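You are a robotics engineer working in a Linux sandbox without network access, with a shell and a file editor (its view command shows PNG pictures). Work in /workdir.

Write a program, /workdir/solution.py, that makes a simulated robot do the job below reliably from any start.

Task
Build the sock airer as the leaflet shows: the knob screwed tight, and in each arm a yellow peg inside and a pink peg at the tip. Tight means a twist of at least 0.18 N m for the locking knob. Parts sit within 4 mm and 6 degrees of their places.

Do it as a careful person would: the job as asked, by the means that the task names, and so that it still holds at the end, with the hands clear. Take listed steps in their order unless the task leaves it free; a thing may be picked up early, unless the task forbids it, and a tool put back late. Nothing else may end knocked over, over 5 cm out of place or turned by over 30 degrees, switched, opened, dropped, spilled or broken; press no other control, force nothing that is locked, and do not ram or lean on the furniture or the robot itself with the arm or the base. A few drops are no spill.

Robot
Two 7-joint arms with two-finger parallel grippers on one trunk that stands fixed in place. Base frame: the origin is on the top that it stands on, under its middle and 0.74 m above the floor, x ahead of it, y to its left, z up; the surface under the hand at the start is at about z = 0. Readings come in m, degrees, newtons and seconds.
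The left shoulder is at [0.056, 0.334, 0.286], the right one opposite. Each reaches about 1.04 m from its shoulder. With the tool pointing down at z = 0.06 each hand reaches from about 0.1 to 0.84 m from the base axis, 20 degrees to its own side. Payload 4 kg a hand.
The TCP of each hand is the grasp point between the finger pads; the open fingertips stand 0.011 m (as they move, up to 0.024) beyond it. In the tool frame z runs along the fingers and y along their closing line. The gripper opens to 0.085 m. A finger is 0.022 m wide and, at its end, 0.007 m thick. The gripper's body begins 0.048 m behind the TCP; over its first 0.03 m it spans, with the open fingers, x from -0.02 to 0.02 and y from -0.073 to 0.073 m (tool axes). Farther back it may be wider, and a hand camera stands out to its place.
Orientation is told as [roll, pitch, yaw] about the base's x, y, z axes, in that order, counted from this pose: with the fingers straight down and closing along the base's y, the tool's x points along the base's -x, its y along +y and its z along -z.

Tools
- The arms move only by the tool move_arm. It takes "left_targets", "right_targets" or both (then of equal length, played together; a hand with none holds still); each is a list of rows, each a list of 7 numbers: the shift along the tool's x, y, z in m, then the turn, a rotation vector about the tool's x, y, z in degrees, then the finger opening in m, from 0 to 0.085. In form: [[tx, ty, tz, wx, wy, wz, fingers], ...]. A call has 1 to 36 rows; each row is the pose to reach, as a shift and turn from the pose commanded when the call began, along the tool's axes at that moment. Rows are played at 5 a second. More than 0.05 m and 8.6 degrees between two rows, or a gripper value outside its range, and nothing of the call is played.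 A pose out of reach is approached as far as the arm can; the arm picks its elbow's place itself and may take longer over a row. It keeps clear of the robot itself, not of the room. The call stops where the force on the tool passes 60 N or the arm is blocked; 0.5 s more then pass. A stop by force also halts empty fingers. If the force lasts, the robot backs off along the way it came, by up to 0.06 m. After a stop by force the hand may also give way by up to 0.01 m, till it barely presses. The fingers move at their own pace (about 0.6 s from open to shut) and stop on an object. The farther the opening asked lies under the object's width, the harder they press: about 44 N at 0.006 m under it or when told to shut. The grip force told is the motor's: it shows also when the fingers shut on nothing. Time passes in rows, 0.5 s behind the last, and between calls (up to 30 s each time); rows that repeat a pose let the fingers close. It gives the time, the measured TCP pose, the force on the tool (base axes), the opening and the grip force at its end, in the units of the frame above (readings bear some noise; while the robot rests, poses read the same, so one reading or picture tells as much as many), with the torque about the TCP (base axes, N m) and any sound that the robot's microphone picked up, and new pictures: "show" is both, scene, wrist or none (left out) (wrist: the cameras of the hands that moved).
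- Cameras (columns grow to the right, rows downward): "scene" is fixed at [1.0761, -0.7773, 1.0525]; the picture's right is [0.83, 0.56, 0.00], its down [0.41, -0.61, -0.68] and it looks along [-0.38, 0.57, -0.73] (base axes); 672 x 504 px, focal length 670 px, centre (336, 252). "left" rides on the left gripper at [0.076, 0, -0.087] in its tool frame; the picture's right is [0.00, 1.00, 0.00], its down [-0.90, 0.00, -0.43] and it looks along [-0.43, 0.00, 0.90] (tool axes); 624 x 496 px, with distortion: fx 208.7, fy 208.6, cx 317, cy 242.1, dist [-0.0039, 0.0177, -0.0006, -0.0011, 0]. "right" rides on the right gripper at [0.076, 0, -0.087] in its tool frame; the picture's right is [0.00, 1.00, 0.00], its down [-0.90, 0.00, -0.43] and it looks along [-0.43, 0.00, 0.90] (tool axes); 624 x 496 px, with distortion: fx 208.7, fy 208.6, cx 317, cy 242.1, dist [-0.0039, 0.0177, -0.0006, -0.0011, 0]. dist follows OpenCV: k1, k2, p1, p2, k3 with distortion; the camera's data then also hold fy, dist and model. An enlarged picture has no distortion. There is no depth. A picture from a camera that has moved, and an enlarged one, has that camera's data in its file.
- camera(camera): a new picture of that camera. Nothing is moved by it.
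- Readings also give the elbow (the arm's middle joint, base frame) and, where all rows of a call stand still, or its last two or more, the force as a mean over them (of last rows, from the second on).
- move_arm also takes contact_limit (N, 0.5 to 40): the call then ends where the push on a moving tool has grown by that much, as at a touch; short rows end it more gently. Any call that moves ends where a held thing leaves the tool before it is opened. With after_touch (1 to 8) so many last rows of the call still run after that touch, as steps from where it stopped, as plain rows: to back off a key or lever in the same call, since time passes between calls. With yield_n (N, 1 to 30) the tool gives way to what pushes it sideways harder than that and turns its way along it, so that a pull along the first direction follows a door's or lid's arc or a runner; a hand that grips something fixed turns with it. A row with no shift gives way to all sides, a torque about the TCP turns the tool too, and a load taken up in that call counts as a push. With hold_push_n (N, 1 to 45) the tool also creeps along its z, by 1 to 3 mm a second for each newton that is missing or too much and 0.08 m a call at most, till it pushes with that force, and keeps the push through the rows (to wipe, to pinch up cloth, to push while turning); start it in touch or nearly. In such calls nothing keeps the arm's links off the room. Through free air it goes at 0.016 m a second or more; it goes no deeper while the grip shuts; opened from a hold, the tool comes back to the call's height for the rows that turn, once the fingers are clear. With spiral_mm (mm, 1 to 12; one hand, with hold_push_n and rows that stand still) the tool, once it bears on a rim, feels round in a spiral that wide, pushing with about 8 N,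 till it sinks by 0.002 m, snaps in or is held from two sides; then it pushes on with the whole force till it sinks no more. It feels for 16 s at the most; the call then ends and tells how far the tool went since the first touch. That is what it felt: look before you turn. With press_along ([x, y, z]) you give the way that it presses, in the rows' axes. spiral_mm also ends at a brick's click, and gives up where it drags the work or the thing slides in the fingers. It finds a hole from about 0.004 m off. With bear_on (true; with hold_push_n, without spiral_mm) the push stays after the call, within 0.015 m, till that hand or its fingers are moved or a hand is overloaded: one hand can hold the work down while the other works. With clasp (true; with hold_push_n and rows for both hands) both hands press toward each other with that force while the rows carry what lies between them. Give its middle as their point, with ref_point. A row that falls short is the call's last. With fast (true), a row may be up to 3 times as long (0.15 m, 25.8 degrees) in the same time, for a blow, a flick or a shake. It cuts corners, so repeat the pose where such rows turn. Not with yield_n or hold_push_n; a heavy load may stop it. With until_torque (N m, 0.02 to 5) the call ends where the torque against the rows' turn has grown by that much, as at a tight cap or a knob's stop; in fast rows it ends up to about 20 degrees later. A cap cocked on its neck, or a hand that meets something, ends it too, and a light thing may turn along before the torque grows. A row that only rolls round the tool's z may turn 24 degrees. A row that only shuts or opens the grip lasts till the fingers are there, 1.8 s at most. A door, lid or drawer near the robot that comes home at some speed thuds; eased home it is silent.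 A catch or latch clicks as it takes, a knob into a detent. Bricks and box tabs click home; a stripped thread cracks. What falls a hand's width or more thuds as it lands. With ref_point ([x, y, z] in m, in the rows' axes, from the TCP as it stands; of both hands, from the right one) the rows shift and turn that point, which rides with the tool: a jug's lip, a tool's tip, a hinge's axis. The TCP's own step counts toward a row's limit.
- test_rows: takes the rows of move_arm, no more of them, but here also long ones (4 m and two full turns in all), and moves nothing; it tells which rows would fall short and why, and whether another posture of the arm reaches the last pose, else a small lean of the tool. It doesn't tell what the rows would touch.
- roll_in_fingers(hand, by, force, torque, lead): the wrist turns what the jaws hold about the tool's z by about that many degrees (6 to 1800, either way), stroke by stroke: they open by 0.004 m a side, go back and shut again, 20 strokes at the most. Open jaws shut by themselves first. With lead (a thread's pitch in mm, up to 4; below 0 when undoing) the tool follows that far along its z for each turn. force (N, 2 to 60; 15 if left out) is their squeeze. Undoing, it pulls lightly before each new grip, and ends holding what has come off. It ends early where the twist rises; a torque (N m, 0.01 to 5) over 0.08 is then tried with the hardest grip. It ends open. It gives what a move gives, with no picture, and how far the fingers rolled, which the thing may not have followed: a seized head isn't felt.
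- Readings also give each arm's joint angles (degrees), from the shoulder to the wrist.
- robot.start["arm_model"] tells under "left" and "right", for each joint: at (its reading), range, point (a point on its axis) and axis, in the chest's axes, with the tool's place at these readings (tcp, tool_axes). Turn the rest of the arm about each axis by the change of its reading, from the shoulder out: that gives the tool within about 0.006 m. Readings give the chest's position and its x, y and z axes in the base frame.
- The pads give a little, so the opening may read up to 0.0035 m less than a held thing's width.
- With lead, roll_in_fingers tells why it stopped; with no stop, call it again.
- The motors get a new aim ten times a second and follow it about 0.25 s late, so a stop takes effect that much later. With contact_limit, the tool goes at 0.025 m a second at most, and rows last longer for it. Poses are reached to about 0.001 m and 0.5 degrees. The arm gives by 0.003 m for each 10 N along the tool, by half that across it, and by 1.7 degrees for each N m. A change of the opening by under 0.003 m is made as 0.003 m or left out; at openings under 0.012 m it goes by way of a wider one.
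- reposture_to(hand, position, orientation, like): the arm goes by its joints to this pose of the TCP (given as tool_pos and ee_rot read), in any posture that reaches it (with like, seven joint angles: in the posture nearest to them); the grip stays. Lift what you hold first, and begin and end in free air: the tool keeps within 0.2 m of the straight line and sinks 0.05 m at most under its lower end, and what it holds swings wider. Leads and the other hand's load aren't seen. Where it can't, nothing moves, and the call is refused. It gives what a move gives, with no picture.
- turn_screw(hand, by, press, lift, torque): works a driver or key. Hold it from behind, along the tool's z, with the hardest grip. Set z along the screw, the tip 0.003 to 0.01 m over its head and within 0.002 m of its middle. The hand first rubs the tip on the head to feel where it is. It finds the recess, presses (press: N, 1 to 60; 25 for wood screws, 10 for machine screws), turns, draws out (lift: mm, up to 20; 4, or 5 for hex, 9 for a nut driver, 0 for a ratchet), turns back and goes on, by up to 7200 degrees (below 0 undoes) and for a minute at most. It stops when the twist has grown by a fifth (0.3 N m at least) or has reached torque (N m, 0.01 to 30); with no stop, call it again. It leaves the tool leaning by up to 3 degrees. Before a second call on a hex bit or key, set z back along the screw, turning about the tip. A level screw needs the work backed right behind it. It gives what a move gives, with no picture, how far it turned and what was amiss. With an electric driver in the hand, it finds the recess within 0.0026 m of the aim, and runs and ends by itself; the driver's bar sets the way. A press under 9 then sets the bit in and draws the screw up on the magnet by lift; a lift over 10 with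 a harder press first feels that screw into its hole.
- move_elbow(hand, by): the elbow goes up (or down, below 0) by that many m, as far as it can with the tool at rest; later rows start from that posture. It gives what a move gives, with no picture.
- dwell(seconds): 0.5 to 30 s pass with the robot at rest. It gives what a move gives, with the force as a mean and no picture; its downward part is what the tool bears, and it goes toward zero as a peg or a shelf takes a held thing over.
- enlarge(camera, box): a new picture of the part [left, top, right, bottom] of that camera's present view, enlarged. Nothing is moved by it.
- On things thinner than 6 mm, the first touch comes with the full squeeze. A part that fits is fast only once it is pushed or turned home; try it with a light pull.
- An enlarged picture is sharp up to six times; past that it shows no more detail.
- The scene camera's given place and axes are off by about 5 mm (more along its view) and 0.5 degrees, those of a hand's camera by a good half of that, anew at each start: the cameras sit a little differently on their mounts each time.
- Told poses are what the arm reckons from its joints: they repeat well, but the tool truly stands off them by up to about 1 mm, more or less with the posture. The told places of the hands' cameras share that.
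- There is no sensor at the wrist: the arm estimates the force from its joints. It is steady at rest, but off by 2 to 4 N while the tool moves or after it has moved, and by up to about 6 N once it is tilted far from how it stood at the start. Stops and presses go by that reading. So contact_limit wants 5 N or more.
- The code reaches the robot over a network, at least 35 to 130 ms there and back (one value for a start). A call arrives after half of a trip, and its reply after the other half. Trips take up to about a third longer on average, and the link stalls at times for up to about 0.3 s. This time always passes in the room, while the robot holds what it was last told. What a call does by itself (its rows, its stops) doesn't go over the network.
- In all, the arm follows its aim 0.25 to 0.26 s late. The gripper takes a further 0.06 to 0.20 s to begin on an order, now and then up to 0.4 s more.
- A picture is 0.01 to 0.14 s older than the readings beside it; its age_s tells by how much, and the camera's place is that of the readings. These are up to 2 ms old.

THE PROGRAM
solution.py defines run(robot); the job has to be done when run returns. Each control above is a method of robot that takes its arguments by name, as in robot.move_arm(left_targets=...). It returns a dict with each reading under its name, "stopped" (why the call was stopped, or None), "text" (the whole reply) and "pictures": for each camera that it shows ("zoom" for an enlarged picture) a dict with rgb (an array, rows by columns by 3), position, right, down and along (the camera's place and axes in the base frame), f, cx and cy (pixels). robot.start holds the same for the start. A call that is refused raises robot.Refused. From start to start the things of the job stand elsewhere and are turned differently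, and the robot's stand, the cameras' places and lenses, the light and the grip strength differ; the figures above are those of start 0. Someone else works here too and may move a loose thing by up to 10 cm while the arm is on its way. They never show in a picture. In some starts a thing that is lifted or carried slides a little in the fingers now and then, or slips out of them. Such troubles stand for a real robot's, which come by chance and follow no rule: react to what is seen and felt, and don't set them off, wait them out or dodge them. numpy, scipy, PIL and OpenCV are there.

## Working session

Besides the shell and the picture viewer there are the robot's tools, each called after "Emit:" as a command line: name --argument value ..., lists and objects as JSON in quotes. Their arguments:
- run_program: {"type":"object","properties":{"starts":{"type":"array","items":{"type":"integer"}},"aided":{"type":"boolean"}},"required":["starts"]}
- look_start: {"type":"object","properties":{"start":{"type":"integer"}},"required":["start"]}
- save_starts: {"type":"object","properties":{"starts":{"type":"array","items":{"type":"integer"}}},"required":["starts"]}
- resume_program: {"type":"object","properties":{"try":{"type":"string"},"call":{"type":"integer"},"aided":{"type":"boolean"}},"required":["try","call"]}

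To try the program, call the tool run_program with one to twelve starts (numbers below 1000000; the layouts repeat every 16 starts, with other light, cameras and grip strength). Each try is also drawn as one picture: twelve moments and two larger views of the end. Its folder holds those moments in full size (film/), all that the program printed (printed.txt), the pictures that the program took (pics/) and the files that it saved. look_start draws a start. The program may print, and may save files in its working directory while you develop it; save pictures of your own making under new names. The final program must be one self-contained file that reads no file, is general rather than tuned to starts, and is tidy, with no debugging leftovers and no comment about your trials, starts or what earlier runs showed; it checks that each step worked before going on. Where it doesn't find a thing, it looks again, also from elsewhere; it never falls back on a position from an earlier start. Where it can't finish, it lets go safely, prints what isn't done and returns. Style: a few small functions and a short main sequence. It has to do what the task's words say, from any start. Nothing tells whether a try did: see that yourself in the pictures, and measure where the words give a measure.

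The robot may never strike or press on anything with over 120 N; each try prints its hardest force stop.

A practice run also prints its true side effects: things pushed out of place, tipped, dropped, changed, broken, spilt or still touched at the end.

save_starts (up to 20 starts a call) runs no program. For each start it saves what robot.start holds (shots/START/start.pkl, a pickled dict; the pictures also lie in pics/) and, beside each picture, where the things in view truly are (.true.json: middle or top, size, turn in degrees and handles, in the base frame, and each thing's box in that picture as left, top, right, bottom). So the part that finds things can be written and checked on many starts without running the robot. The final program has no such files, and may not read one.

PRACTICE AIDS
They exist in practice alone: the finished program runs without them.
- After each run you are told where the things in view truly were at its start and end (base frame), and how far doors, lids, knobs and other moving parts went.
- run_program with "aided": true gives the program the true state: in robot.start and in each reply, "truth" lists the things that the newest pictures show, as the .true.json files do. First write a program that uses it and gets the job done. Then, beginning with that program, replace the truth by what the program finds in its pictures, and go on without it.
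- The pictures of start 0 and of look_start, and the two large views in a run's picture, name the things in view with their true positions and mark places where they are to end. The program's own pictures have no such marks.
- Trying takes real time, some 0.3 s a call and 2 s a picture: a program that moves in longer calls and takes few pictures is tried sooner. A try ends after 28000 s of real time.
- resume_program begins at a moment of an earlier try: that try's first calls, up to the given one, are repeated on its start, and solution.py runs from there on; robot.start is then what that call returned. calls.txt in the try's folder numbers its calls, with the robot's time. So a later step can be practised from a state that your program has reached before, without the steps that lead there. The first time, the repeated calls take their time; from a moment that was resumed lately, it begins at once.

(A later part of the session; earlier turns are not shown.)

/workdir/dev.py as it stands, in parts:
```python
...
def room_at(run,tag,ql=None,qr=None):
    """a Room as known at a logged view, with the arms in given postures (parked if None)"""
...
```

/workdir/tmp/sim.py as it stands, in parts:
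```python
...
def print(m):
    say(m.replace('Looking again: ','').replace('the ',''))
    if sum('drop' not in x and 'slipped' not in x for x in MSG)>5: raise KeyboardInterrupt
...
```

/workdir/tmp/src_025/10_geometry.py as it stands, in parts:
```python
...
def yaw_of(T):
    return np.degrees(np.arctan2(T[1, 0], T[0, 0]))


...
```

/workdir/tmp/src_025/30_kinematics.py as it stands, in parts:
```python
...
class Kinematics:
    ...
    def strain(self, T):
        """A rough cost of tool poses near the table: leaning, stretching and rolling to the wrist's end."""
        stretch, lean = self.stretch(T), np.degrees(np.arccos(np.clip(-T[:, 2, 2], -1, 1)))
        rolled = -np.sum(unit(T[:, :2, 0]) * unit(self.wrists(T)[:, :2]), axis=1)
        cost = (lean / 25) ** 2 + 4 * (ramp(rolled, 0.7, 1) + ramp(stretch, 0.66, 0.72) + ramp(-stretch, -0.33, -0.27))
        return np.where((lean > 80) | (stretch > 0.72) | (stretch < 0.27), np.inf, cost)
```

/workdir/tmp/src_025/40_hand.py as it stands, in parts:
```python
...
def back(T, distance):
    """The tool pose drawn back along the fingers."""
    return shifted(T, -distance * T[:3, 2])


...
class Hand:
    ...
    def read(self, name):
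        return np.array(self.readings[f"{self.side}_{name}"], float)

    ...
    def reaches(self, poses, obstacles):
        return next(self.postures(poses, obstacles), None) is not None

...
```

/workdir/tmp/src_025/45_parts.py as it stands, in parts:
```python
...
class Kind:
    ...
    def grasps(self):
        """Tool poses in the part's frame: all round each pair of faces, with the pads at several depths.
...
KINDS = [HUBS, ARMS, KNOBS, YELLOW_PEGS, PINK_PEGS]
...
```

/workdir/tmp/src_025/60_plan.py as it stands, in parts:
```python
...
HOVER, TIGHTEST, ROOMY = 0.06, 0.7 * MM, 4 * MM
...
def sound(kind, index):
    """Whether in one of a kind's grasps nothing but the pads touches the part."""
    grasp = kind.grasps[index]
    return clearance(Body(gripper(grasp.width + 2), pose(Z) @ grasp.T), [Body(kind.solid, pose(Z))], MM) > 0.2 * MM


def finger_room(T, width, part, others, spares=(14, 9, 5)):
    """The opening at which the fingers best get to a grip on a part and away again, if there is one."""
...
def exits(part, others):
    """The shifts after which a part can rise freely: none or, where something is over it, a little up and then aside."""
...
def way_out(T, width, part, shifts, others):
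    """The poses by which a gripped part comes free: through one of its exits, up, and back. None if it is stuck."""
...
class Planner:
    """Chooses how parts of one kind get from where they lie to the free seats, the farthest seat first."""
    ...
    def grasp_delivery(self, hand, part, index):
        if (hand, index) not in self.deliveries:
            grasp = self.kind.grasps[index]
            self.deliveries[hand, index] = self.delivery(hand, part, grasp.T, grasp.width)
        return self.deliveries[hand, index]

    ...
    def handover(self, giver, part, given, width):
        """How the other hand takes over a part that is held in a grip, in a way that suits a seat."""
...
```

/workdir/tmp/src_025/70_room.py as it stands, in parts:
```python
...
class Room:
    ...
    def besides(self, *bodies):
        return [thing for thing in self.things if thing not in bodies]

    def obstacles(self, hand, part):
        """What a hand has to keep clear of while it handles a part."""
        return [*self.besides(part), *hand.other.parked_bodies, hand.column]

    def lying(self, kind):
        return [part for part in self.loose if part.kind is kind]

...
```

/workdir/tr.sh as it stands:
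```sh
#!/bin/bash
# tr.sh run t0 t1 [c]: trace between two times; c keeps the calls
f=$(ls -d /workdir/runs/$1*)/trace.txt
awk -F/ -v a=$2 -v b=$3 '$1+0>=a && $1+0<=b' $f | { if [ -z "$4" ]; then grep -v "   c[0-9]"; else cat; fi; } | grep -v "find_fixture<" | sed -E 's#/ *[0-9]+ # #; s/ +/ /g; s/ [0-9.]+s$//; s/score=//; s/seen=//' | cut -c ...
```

```bash
cd /workdir && cat src/45_parts.py; cat src/15_models.py; W=150 ./tr.sh 025_start101 1050 3000 | head -60
```

```text
# ---------------------------------------------------------------- parts, their grips and their seats

Grasp = namedtuple("Grasp", "T width cost family")
Offset = namedtuple("Offset", "aside above angle spin")
Site = namedtuple("Site", "centre across up half_across half_up width cost")


class Kind:
    """One kind of part, with lengths in mm.

    Spins are the turns that leave it the same. Entry is how far it goes into its seat, under a push of up to
    force newtons, and shorts are how far from home the hand may leave it. From there it is driven home
    with the fingertips at a point and an opening.
    """

    def __init__(self, name, solid, colour, count, spins, sites, entry, force, shorts, drive):
        self.name, self.solid, self.colour, self.count, self.sites = name, solid, colour, count, sites
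        self.spins = [upright((0, 0, 0), 360 * k / spins) for k in range(spins)]
        self.entry, self.force, self.shorts, self.drive = entry * MM, force, np.array(shorts) * MM, drive

    @cached_property
    def grasps(self):
        """Tool poses in the part's frame: all round each pair of faces, with the pads at several depths.

        Those cost more in which the pads cover little, or the camera sees a peg end-on.
        """
        result = []
        for number, site in enumerate(self.sites):
            face = np.array([a * site.half_across * site.across + b * site.half_up * site.up
                             for a, b in itertools.product(np.linspace(-0.9, 0.9, 10), repeat=2)])
            closing = np.cross(site.across, site.up)
            for angle, y in itertools.product(range(0, 360, 15), (1, -1)):
                z = turn(closing, angle) @ -site.up
                R = np.c_[np.cross(y * closing, z), y * closing, z]
                for aside, depth in itertools.product((0, -7, 7), (-1, 1.5, 3.5, 5.5, 8, 12)):
                    covered = np.mean((np.abs(face @ R[:, 0] - aside) < 11) & (face @ z < depth))
                    tcp = (site.centre + R @ [aside, 0, depth - fingertip(site.width)]) * MM
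                    if covered > 0.28:
                        cost = site.cost + 4 * (1 - covered) ** 2 + 0.1 * abs(aside) + 0.02 * abs(depth - 5.5)
                        if self.solid is PEG:
                            cost += 2 * ramp(abs(unit(tcp + R @ CAMERA[:3, 3] + Z * 0.03)[2]), 0.9, 0.98)
                        result.append(Grasp(pose(tcp, R), round(site.width), cost, (number, angle, y)))
        return result

    @cached_property
    def grasp_table(self):
        return np.array([g.T for g in self.grasps]), np.array([g.cost for g in self.grasps])


def around(count, z, half_across, half_up, width, cost=0.0):
    """Gripping sites across a part's upright axis, in evenly spread directions."""
    return [Site(Z * z, turn(Z, 180 * k / count) @ Y, Z, half_across, half_up, width, cost) for k in range(count)]


PEG_SITES = [Site(Z * 7.5, X, Z, 9.5, 6.5, 12, 0), Site(Z * 7.5, Y, Z, 5, 6.5, 21, 0.6),
             Site(Z * -16, X, Z, 6.5, 8, 8, 0.6), Site(Z * -16, Y, Z, 4, 8, 13, 0.6), Site(Z * -9, X, Y, 3.5, 2.7, 48, 4)]
ARM_SITES = [*(Site(X * x + Z * 5, X, Z, 11, 5, width, cost)
               for x, width, cost in ((8, 16, 1.5), (47, 19, 0), (68, 19, 0.8), (90, 19, 1.6))),
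             *(Site(X * x + Z * 5, X, Y, 11, 9, 10, cost) for x, cost in ((22, 0.4), (47, 0), (70, 0.3), (94, 0.6))),
             *(Site(X * x + Z * 5, X, turn(X, roll) @ Z, 11, 1.5, 21.5, 4) for x in (47, 68) for roll in (-28, 28)),
             *around(2, -11, 5, 7, 10, 1.5)]
KNOB_SITES = around(6, 15, 3, 7, 33) + around(6, 2, 3, 2, 54, 1.5)

HUBS = Kind("hub", HUB, "blue", 1, 6, around(3, 17, 8, 9, 61.5), 25.8, 10, [0], ((0, 0, 26), 20))
ARMS = Kind("arm", ARM, None, 6, 1, ARM_SITES, 21, 9, [0], ((6, 0, 10), 0))
KNOBS = Kind("locking knob", KNOB, "blue", 1, 12, KNOB_SITES, 13.8, 6, [7.8], ((0, 0, 12), 48))
YELLOW_PEGS = Kind("yellow peg", PEG, "yellow", 6, 2, PEG_SITES, 33, 24, [0, 9], ((0, 0, 15), 0))
PINK_PEGS = Kind("pink peg", PEG, "pink", 6, 2, PEG_SITES, 33, 24, [0, 9], ((0, 0, 15), 0))
KINDS = [HUBS, ARMS, KNOBS, YELLOW_PEGS, PINK_PEGS]


class Part(Body):
    def __init__(self, kind, T):
        super().__init__(kind.solid, T, kind.colour)
        self.kind, self.mishaps = kind, 0


class Seat:
    """A place for a part on the body that takes it: a position in mm and a turn, in that body's frame."""

    def __init__(self, kind, holder, position, yaw=0.0):
        self.kind, self.holder, self.part, self.home, self.drives = kind, holder, None, False, 0
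        self.place = upright((0, 0, 0), yaw) @ pose(np.array(position) * MM)

    @property
    def T(self):
        return self.holder.T @ self.place

    @property
    def slack(self):
        """How high a part may seem to stand and still count as home: more so once it has been driven in."""
        return min((1.0 if self.kind.solid is PEG else 2.0) + 1.2 * self.drives, 3.2) * MM

    def offset(self, T):
        """How a part at a pose stands to the seat: metres aside, metres above, degrees turned, and the nearest spin."""
        spin = min(self.kind.spins, key=lambda spin: gap(T, self.T @ spin)[1])
        shift = T[:3, 3] - self.T[:3, 3]
        return Offset(np.linalg.norm(shift[:2]), shift[2], tilt_of(T) if self.kind is KNOBS else gap(T, self.T @ spin)[1], spin)
# ---------------------------------------------------------------- the things

COLLAR_TOP, STUD_TOP, HUB_HEIGHT, BAR_HEIGHT, SOCKET_RADIUS = 104.6, 154.4, 26.0, 10.0, 22.75
INNER_HOLE, OUTER_HOLE = 49.9, 91.8
SLOTS = [(x, y) for x in (-5, 40, 85) for y in (-66, -22, 22, 66)]
HOLDER_TOP = 38.0

STAND_PIECES = [lathe((78, 0), (79.4, 0.8), (80, 2.4), (80, 8.4), (79.4, 9.8), (78, 10.4), (9, 16.4), sides=48),
                lathe((9, 12), (9, 102)), lathe((15, 100.6), (15, COLLAR_TOP)),
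                lathe((7.5, 104.4), (7.5, 127.8), (5.5, 130.4), sides=6), lathe((4, 129), (4, 152.4), (3, STUD_TOP))]
STAND, HEXAGON, STUD = Solid(STAND_PIECES), Solid(STAND_PIECES[3:4], step=1), Solid(STAND_PIECES[4:], step=1)
HUB = Solid([lathe((15.25, 0), (15.25, HUB_HEIGHT), sides=6)] + sixfold(box(12, 30.75, -8, 8, 0, HUB_HEIGHT)),
            [lathe((7.8, HUB_HEIGHT), sides=6), lathe((7.8, 0), sides=6)[::-1]]
            + sixfold(rect(SOCKET_RADIUS - 6.5, SOCKET_RADIUS + 6.5, 6.5, HUB_HEIGHT)))
ARM = Solid([[[x, side * y, z] for x, y in ((-6, 7), (36, 9.5), (101.8, 9.5), (106.8, 5))
              for side in (-1, 1) for z in (0, BAR_HEIGHT)],
             loft((-5, 5, 5, 1), (-5, 5, 5, -18), (-3.55, 3.55, 3.55, -21))],
            [rect(x - 7.1, x + 7.1, 4.6, z)[::way] for x in (INNER_HOLE, OUTER_HOLE)
             for z, way in ((BAR_HEIGHT, 1), (0, -1))])
OTHER_FACE = pose(Z * BAR_HEIGHT * MM, turn(X, 180))
KNOB = Solid([lathe((27, 0), (27, 4), sides=48), lathe((16.5, 1), (16.5, 22), (12, 26), sides=32)])
PEG = Solid([rounded(box(-10.5, 10.5, -6, 6, 0, 15), 2),
             loft((-6.5, 6.5, 4, 1), (-6.5, 6.5, 4, -24), (-3.55, 3.55, 2.75, -33))], step=1.5)
PEG_TRAY = Solid(tray(137.5, 112.5) + [box(-26, 106, -90, 90, 30, HOLDER_TOP)]
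                 + [box(-26, 106, y - 2, y + 2, 3, 31) for y in (-88, 88)],
                 [rect(x - 4.6, x + 4.6, 7.1, HOLDER_TOP) + [0, y, 0] for x, y in SLOTS], step=6)
ARM_TRAY = Solid(tray(147.5, 97.5) + [box(-130, 130, y - 4, y + 4, 3, 28) for y in (-30, 50)], step=6)
LEAFLET = Solid([loft((-195, 2, 210, 0), (-160, -150, 210, 265))], step=10)
COLUMN = Solid([lathe((52, -40), (52, 326), sides=10)], step=20)
UPPER_ARM = Solid([lathe((66, -40), (66, 200), sides=10), lathe((66, 150), (92, 250), (92, 461), sides=10)], step=20)
FOREARM = Solid([lathe((60, -40), (60, 354), sides=10)], step=20)


def fingertip(opening):
    """How far the fingertips stand beyond the TCP, in mm, at an opening in mm."""
    return 24 - 57.15 + np.sqrt(57.15 ** 2 - (opening / 2 - 5.85) ** 2)


@lru_cache(maxsize=None)
def gripper(opening):
    """The hand in its tool frame at an opening in whole mm: fingers, palm, cameras and wrist."""
    tip, y = fingertip(opening), opening / 2
    finger = [box(-11, 11, y, y + 6.5, tip - 37.5, tip),
              np.vstack([box(-7.5, 7.5, y + 6, y + 11, tip - 38, tip - 6), box(-7.5, 7.5, y + 6, y + 13.5, tip - 38, tip - 11)]),
              np.vstack([box(-14, 14, y, y + 16, tip - 38, tip - 36), box(-14, 14, y, y + 31, tip - 52, tip - 46)]),
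              np.vstack([box(-14, 14, y + 18, y + 31, tip - 52, tip - 48), box(-14, 14, 45, 68, -95, -70)]),
              np.vstack([box(-18, 18, y, y + 14, tip - 48, tip - 44), box(-20, 20, 6, 20, -88, -70)])]
    body = [loft((-18, 18, 18, -49), (-20, 20, 42, -80), (-20, 20, 42, -100)),
            lathe((34, -98), (40, -108), (40, -290), sides=10), box(-53, -28, -15, 15, -120, -83),
            box(36, 82, -46, 46, -160, -136), loft((72, 97, 13, -104), (36, 75, 13, -128), (84, 88, 13, -92))]
    return Solid(finger + [piece * [1, -1, 1] for piece in finger] + body, step=5)


class Body:
    """A thing in the room: its solid, its pose and, where it has a telling one, its colour."""

    def __init__(self, solid, T, colour=None):
        self.solid, self.T, self.colour = solid, T, colour

    @property
    def middle(self):
        return apply(self.T, self.solid.middle)

    @property
    def bottom(self):
        return apply(self.T, self.solid.corners)[:, 2].min()

    def at(self, T):
        return Body(self.solid, T, self.colour)


def separation(body, others, limit):
    """The least distance from a body to the others, up to a limit."""
    least, local = limit, inverse(body.T)
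    for other in others:
        D = local @ other.T
        outside = np.maximum(np.abs(apply(D, other.solid.middle) - body.solid.middle) - body.solid.half, 0)
        if np.linalg.norm(outside) < other.solid.radius + limit:
            least = body.solid.nearest(apply(D, other.solid.skin), least)
            least = other.solid.nearest(apply(inverse(D), body.solid.skin), least)
    return least


def clearance(body, others, limit):
    """The least distance from a body to the others and to the table, up to a limit."""
    return separation(body, others, min(limit, body.bottom))
1050.7 << push 0.029700000000000004
1050.7 fit v147 held_fit<measure_held pinkPEG p=[461.2 -25.7 138.1] yaw=-82.6 tilt=0.3 0.58 36 cov=1.00 d=[ 0.2 0.3 0.2 0.1 -0.2 0.3]
1050.7 >> leave_in_seat left 
1053.0 >> inspect pink peg left
1053.0 truth pink sock peg [0.46, -0.027, 0.132] -82.0 0 [0.108, 0.157]
1053.0 fit v148 seated_fit<inspect pinkPEG p=[461.4 -27.7 139.9] yaw=-82.4 tilt=0.6 0.72 63 cov=1.00 d=[ 0.5 -1. -0.7 0.1 0.6 0.8]
1053.0 fit v148 seated_fit<inspect pinkPEG p=[461.4 -27.5 141.3] yaw=-82.3 tilt=0.8 0.82 74 cov=1.00 d=[ 0.5 -0.8 -7.3 -0.7 0.3 0.9]
1053.0 << inspect home True
1053.0 >> pick_up pink peg
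1053.0 plan pickup {'cost': 1.919, 'part': array([526., 261., 38.]), 'hand': 'left', 'grasp': ((0, 0, -1), 12), 'opening': 26}
1057.0 truth pink sock peg [0.615, 0.173, 0.029] 90.0 0 [0.005, 0.053]
1057.0 fit v149 measure_loose<pick_up pinkPEG p=[526.3 260.8 37.9] yaw=90.0 tilt=0.3 0.80 74 cov=1.00 d=[ 0.1 -0.1 -0. 0. 0. 0. ]
1057.0 idn v149 measure_loose<pick_up pink peg p=[526.4 260.8 37.9] yaw=90.2 tilt=0.4 0.87 74 cov=1.00 d=[ 0.2 -0.1 -0.1 0.2 -0.3 0.2]
1057.0 plan pickup {'cost': 2.102, 'part': array([526., 261., 38.]), 'hand': 'left', 'grasp': ((0, 0, -1), 12), 'opening': 26}
1069.0 fit v150 held_fit<measure_held pinkPEG p=[527. 260.5 135.4] yaw=89.8 tilt=0.7 0.63 75 cov=1.00 d=[-0.6 0.7 -2.5 0. 0.4 -0.9]
1069.0 >> insert left 
1072.6 fit v151 held_fit<measure_held pinkPEG p=[ 340.9 -108. 210.6] yaw=156.1 tilt=0.4 0.63 75 cov=0.94 d=[ 0.3 -0.1 2. -0.7 0.3 0.5]
1072.6 fit v152 measure_seat<sight_seat ARM p=[ 453.6 -131. 130.8] yaw=156.8 tilt=0.1 0.95 181 cov=1.00 d=[-0.5 2.8 0.2 -0. 0.1 0.8]
1073.8 >> enter left 
1079.7 << enter [-0.8 -0.1 0.3]
1079.7 >> push left pink peg 
1086.9 << push 0.028700000000000003
1086.9 fit v153 held_fit<measure_held pinkPEG p=[368.5 -96.3 139.4] yaw=157.2 tilt=0.4 0.49 34 cov=0.95 d=[ 0.1 -0.6 -0.2 0.1 0.1 0.3]
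1086.9 fit v153 held_fit<measure_held pinkPEG p=[362.6 -94.2 143.9] yaw=159.2 tilt=64.2 0.47 49 cov=1.00 d=[-5.8 1.5 4.3 25.6 58.7 0.9]
1086.9 >> leave_in_seat left 
1089.4 >> inspect pink peg left
1089.4 truth airer arm [0.406, -0.112, 0.125] 157.0 0 [0.11, 0.141]
1089.4 fit v154 seated_fit<inspect pinkPEG p=[369.4 -96. 140.8] yaw=156.7 tilt=0.8 0.73 61 cov=1.00 d=[ 0.1 -1.2 0.2 0.6 -0.6 -0.1]
1089.4 fit v154 seated_fit<inspect pinkPEG p=[369.5 -96. 141.3] yaw=156.7 tilt=0.8 0.73 61 cov=1.00 d=[ 0.3 -1.2 -7.3 0.7 -0.1 -0.1]
1089.4 fit v154 seated_fit<inspect pinkPEG p=[375.5 -98.5 153.7] yaw=156.7 tilt=0.3 0.53 57 cov=1.00 d=[ 6.3 -3.7 -2.9 0.2 -0.1 -0.1]
1089.4 fit v154 seated_fit<inspect pinkPEG p=[372.1 -97. 163.6] yaw=155.8 tilt=0.8 0.26 75 cov=0.95 d=[ 2.8 -2.1 -1. -0.7 0.3 -1. ]
1089.4 fit v154 seated_fit<inspect pinkPEG p=[374.5 -97.7 170. ] yaw=155.8 tilt=0.3 0.22 81 cov=0.95 d=[ 5.3 -2.8 -2.6 0.1 0.3 -1. ]
1089.4 << inspect home True
1089.4 >> pick_up pink peg
1089.4 plan pickup {'cost': 2.424, 'part': array([616., 173., 38.]), 'hand': 'left', 'grasp': ((0, 0, -1), 12), 'opening': 26}
1093.3 truth pink sock peg [0.615, 0.173, 0.029] 90.0 0 [0.005, 0.053]
1093.3 fit v155 measure_loose<pick_up pinkPEG p=[615.9 173.3 38. ] yaw=90.2 tilt=0.4 0.13 74 cov=1.00 d=[-0. 0. 0. -0. -0. 0.]
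1093.3 idn v155 measure_loose<pick_up pink peg p=[616.4 172.7 37.8] yaw=89.9 tilt=0.6 0.83 74 cov=1.00 d=[ 0.5 -0.6 -0.1 0.9 -0. -0.3]
1093.3 plan pickup {'cost': 2.465, 'part': array([616., 173., 38.]), 'hand': 'left', 'grasp': ((0, 0, -1), 12), 'opening': 26}
1104.4 fit v156 held_fit<measure_held pinkPEG p=[616.3 172.1 137.5] yaw=88.6 tilt=0.2 0.70 76 cov=1.00 d=[ 0.6 0.5 -0.4 -0.7 0.8 -0.7]
1104.4 >> insert left 
1107.2 fit v157 held_fit<measure_held pinkPEG p=[549.9 -47.7 211. ] yaw=36.4 tilt=0.7 0.81 53 cov=1.00 d=[-0.3 0.3 1.6 -0.1 -0.6 0.4]
1107.2 fit v158 measure_seat<sight_seat ARM p=[ 492.7 -126.6 131. ] yaw=36.6 tilt=0.4 0.76 188 cov=1.00 d=[-0.2 0.6 0.4 0.4 0. 1. ]
1108.7 >> enter left 
1114.6 << enter [0.2 1.1 0.1]
1114.6 >> push left pink peg 
1123.5 << push 0.027900000000000008
1123.5 fit v159 held_fit<measure_held pinkPEG p=[566.8 -72.2 139.5] yaw=37.0 tilt=0.3 0.60 38 cov=1.00 d=[ 0.4 -0.4 0. 0.3 -0. 0. ]
1123.5 >> leave_in_seat left 
1126.0 >> inspect pink peg left
1126.0 truth pink sock peg [0.566, -0.072, 0.132] 37.0 1 [0.108, 0.156]
1126.0 fit v160 seated_fit<inspect pinkPEG p=[566.8 -71.6 140.6] yaw=36.9 tilt=0.5 0.73 74 cov=0.92 d=[ 0.4 0.3 -0. -0.1 -0.5 0.3]
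1126.0 fit v160 seated_fit<inspect pinkPEG p=[566.7 -71.7 140.9] yaw=36.9 tilt=0.9 0.74 74 cov=0.92 d=[ 0.4 0.2 -7.7 0.2 -0.9 0.3]
1126.0 fit v160 seated_fit<inspect pinkPEG p=[558.5 -75.6 157.3] yaw=36.8 tilt=0.2 0.43 72 cov=0.97 d=[-7.9 -3.8 0.7 -0.1 -0.1 0.2]
1126.0 fit v160 seated_fit<inspect pinkPEG p=[557.4 -77.7 169.8] yaw=36.8 tilt=1.3 0.43 82 cov=1.00 d=[-9. -5.8 5.2 -1. -0.8 0.1]
1126.0 fit v160 seated_fit<inspect pinkPEG p=[560.6 -75. 170.3] yaw=36.8 tilt=0.4 0.25 88 cov=0.95 d=[-5.8 -3.2 -2.3 -0.2 -0.3 0.2]
1126.0 << inspect home True
1126.0 >> pick_up pink peg
1126.0 plan handover None
1126.0 plan handover None
```

```bash
cd /workdir && cat > tmp/t40.py <<'E'
exec(open('/workdir/dev.py').read())
room=room_at('025_start101','v169')
print([(p.kind.name,(p.middle*1e3).round()) for p in room.loose],[(s.kind.name,(s.T[:3,3]*1e3).round(),round(yaw_of(s.T))) for s in room.seats if not s.part])
kind=KINDS[-1]; p=room.lying(kind)[0]; pl=Planner(room,kind)
ex=exits(p,room.besides(p)); print('exits',ex)
for h in room.hands:
    others=room.obstacles(h,p)
    for g,grasp in enumerate(kind.grasps):
        T=p.T@grasp.T
        if not np.isfinite(h.kinematics.strain(T[None])[0]) or not sound(kind,g): continue
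        f=finger_room(T,grasp.width,p,others)
        if not f: continue
        a=way_out(T,grasp.width,p,ex,others)
        r=a and h.reaches([back(T,HOVER),T,a[-1]],others)
        if r: print(h.side,g,grasp.family,grasp.width,(grasp.T[:3,3]*1e3).round(1),grasp.T[:3,2].round(2),grasp.T[:3,1].round(2),f, pl.grasp_delivery(h,p,g), pl.handover(h,p,grasp.T,grasp.width) is not None)
for h in room.hands:
    print(h.side,[(g,kind.grasps[g].family,round(pl.grasp_delivery(h,p,g).cost,1)) for g in range(len(kind.grasps)) if sound(kind,g) and pl.grasp_delivery(h,p,g)])
E
time python3 tmp/t40.py
```

```text
[] [('pink peg', array([ 486., -254.,  141.]), -84)]Traceback (most recent call last):
  File "/workdir/tmp/t40.py", line 4, in <module>
    kind=KINDS[-1]; p=room.lying(kind)[0]; pl=Planner(room,kind)
                      ~~~~~~~~~~~~~~~~^^^
IndexError: list index out of range

real	0m0.672s
user	0m0.697s
sys	0m0.092s
```

```bash
cd /workdir && W=170 ./tr.sh 025_start101 1126 1300 | grep -v "plan handover None" | head -50
```

```text
1126.0 >> inspect pink peg left
1126.0 truth pink sock peg [0.566, -0.072, 0.132] 37.0 1 [0.108, 0.156]
1126.0 fit v160 seated_fit<inspect pinkPEG p=[566.8 -71.6 140.6] yaw=36.9 tilt=0.5 0.73 74 cov=0.92 d=[ 0.4 0.3 -0. -0.1 -0.5 0.3]
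1126.0 fit v160 seated_fit<inspect pinkPEG p=[566.7 -71.7 140.9] yaw=36.9 tilt=0.9 0.74 74 cov=0.92 d=[ 0.4 0.2 -7.7 0.2 -0.9 0.3]
1126.0 fit v160 seated_fit<inspect pinkPEG p=[558.5 -75.6 157.3] yaw=36.8 tilt=0.2 0.43 72 cov=0.97 d=[-7.9 -3.8 0.7 -0.1 -0.1 0.2]
1126.0 fit v160 seated_fit<inspect pinkPEG p=[557.4 -77.7 169.8] yaw=36.8 tilt=1.3 0.43 82 cov=1.00 d=[-9. -5.8 5.2 -1. -0.8 0.1]
1126.0 fit v160 seated_fit<inspect pinkPEG p=[560.6 -75. 170.3] yaw=36.8 tilt=0.4 0.25 88 cov=0.95 d=[-5.8 -3.2 -2.3 -0.2 -0.3 0.2]
1126.0 << inspect home True
1126.0 >> pick_up pink peg
1126.0 plan pickup None
1126.0 !! Looking again: there is no room to grip the pink peg.
1126.0 >> take_stock 
1151.2 >> survey pink peg
1151.2 >> explore 
1160.5 fit v168 explore<survey PEG_TRAY p=[531.5 195. -1.1] yaw=-0.0 tilt=0.0 0.78 2548 cov=1.00 d=[ 0.4 -0.1 -1.1 -0. 0. -0. ]
1160.5 idn v169 explore<survey pink peg p=[493.2 151.3 10.7] yaw=-98.8 tilt=91.3 0.84 81 cov=1.00
1160.5 >> pick_up pink peg
1160.5 plan pickup None
1160.5 !! Looking again: there is no room to grip the pink peg.
1160.5 >> take_stock 
1186.7 >> survey pink peg
1186.7 >> explore 
1196.5 fit v177 explore<survey PEG_TRAY p=[531.2 194.9 -1.1] yaw=-0.0 tilt=0.0 0.76 2614 cov=1.00 d=[-0.3 -0.1 -1.1 -0. 0. 0. ]
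1196.5 idn v178 explore<survey pink peg p=[493.3 150.9 10.6] yaw=-99.3 tilt=88.8 0.79 78 cov=1.00
1196.5 >> pick_up pink peg
1196.5 plan pickup None
1196.5 !! Looking again: there is no room to grip the pink peg.
1196.5 >> take_stock 
1220.4 >> survey pink peg
1220.4 >> explore 
1231.3 fit v186 explore<survey PEG_TRAY p=[531.6 195.1 -0.7] yaw=-0.0 tilt=0.0 0.72 2495 cov=1.00 d=[ 0.4 0.2 -0.7 0. -0. -0. ]
1231.3 idn v187 explore<survey pink peg p=[493.6 151.5 9.8] yaw=-99.5 tilt=84.2 0.78 66 cov=1.00
1231.3 >> pick_up pink peg
1231.3 plan pickup None
1231.3 !! Looking again: there is no room to grip the pink peg.
1231.3 >> take_stock 
1252.5 >> survey pink peg
1252.5 >> explore 
1262.2 fit v195 explore<survey PEG_TRAY p=[531.4 195.4 -1.1] yaw=-0.1 tilt=0.0 0.78 2542 cov=1.00 d=[-0.2 0.3 -1.1 -0. 0. -0. ]
1262.2 idn v196 explore<survey pink peg p=[493.1 151.2 10.1] yaw=-98.9 tilt=91.1 0.82 81 cov=1.00
1262.2 >> pick_up pink peg
1262.2 plan pickup None
1262.2 !! Looking again: there is no room to grip the pink peg.
1262.2 >> take_stock 
1287.3 >> survey pink peg
1287.3 >> explore 
1297.2 fit v204 explore<survey PEG_TRAY p=[531.2 195. -1.2] yaw=0.0 tilt=0.0 0.76 2623 cov=1.00 d=[-0.2 -0.4 -1.2 -0. 0. 0.1]
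1297.2 idn v205 explore<survey pink peg p=[493.4 151.1 10.1] yaw=-99.2 tilt=90.5 0.80 78 cov=1.00
1297.2 >> pick_up pink peg
1297.2 plan pickup None
```

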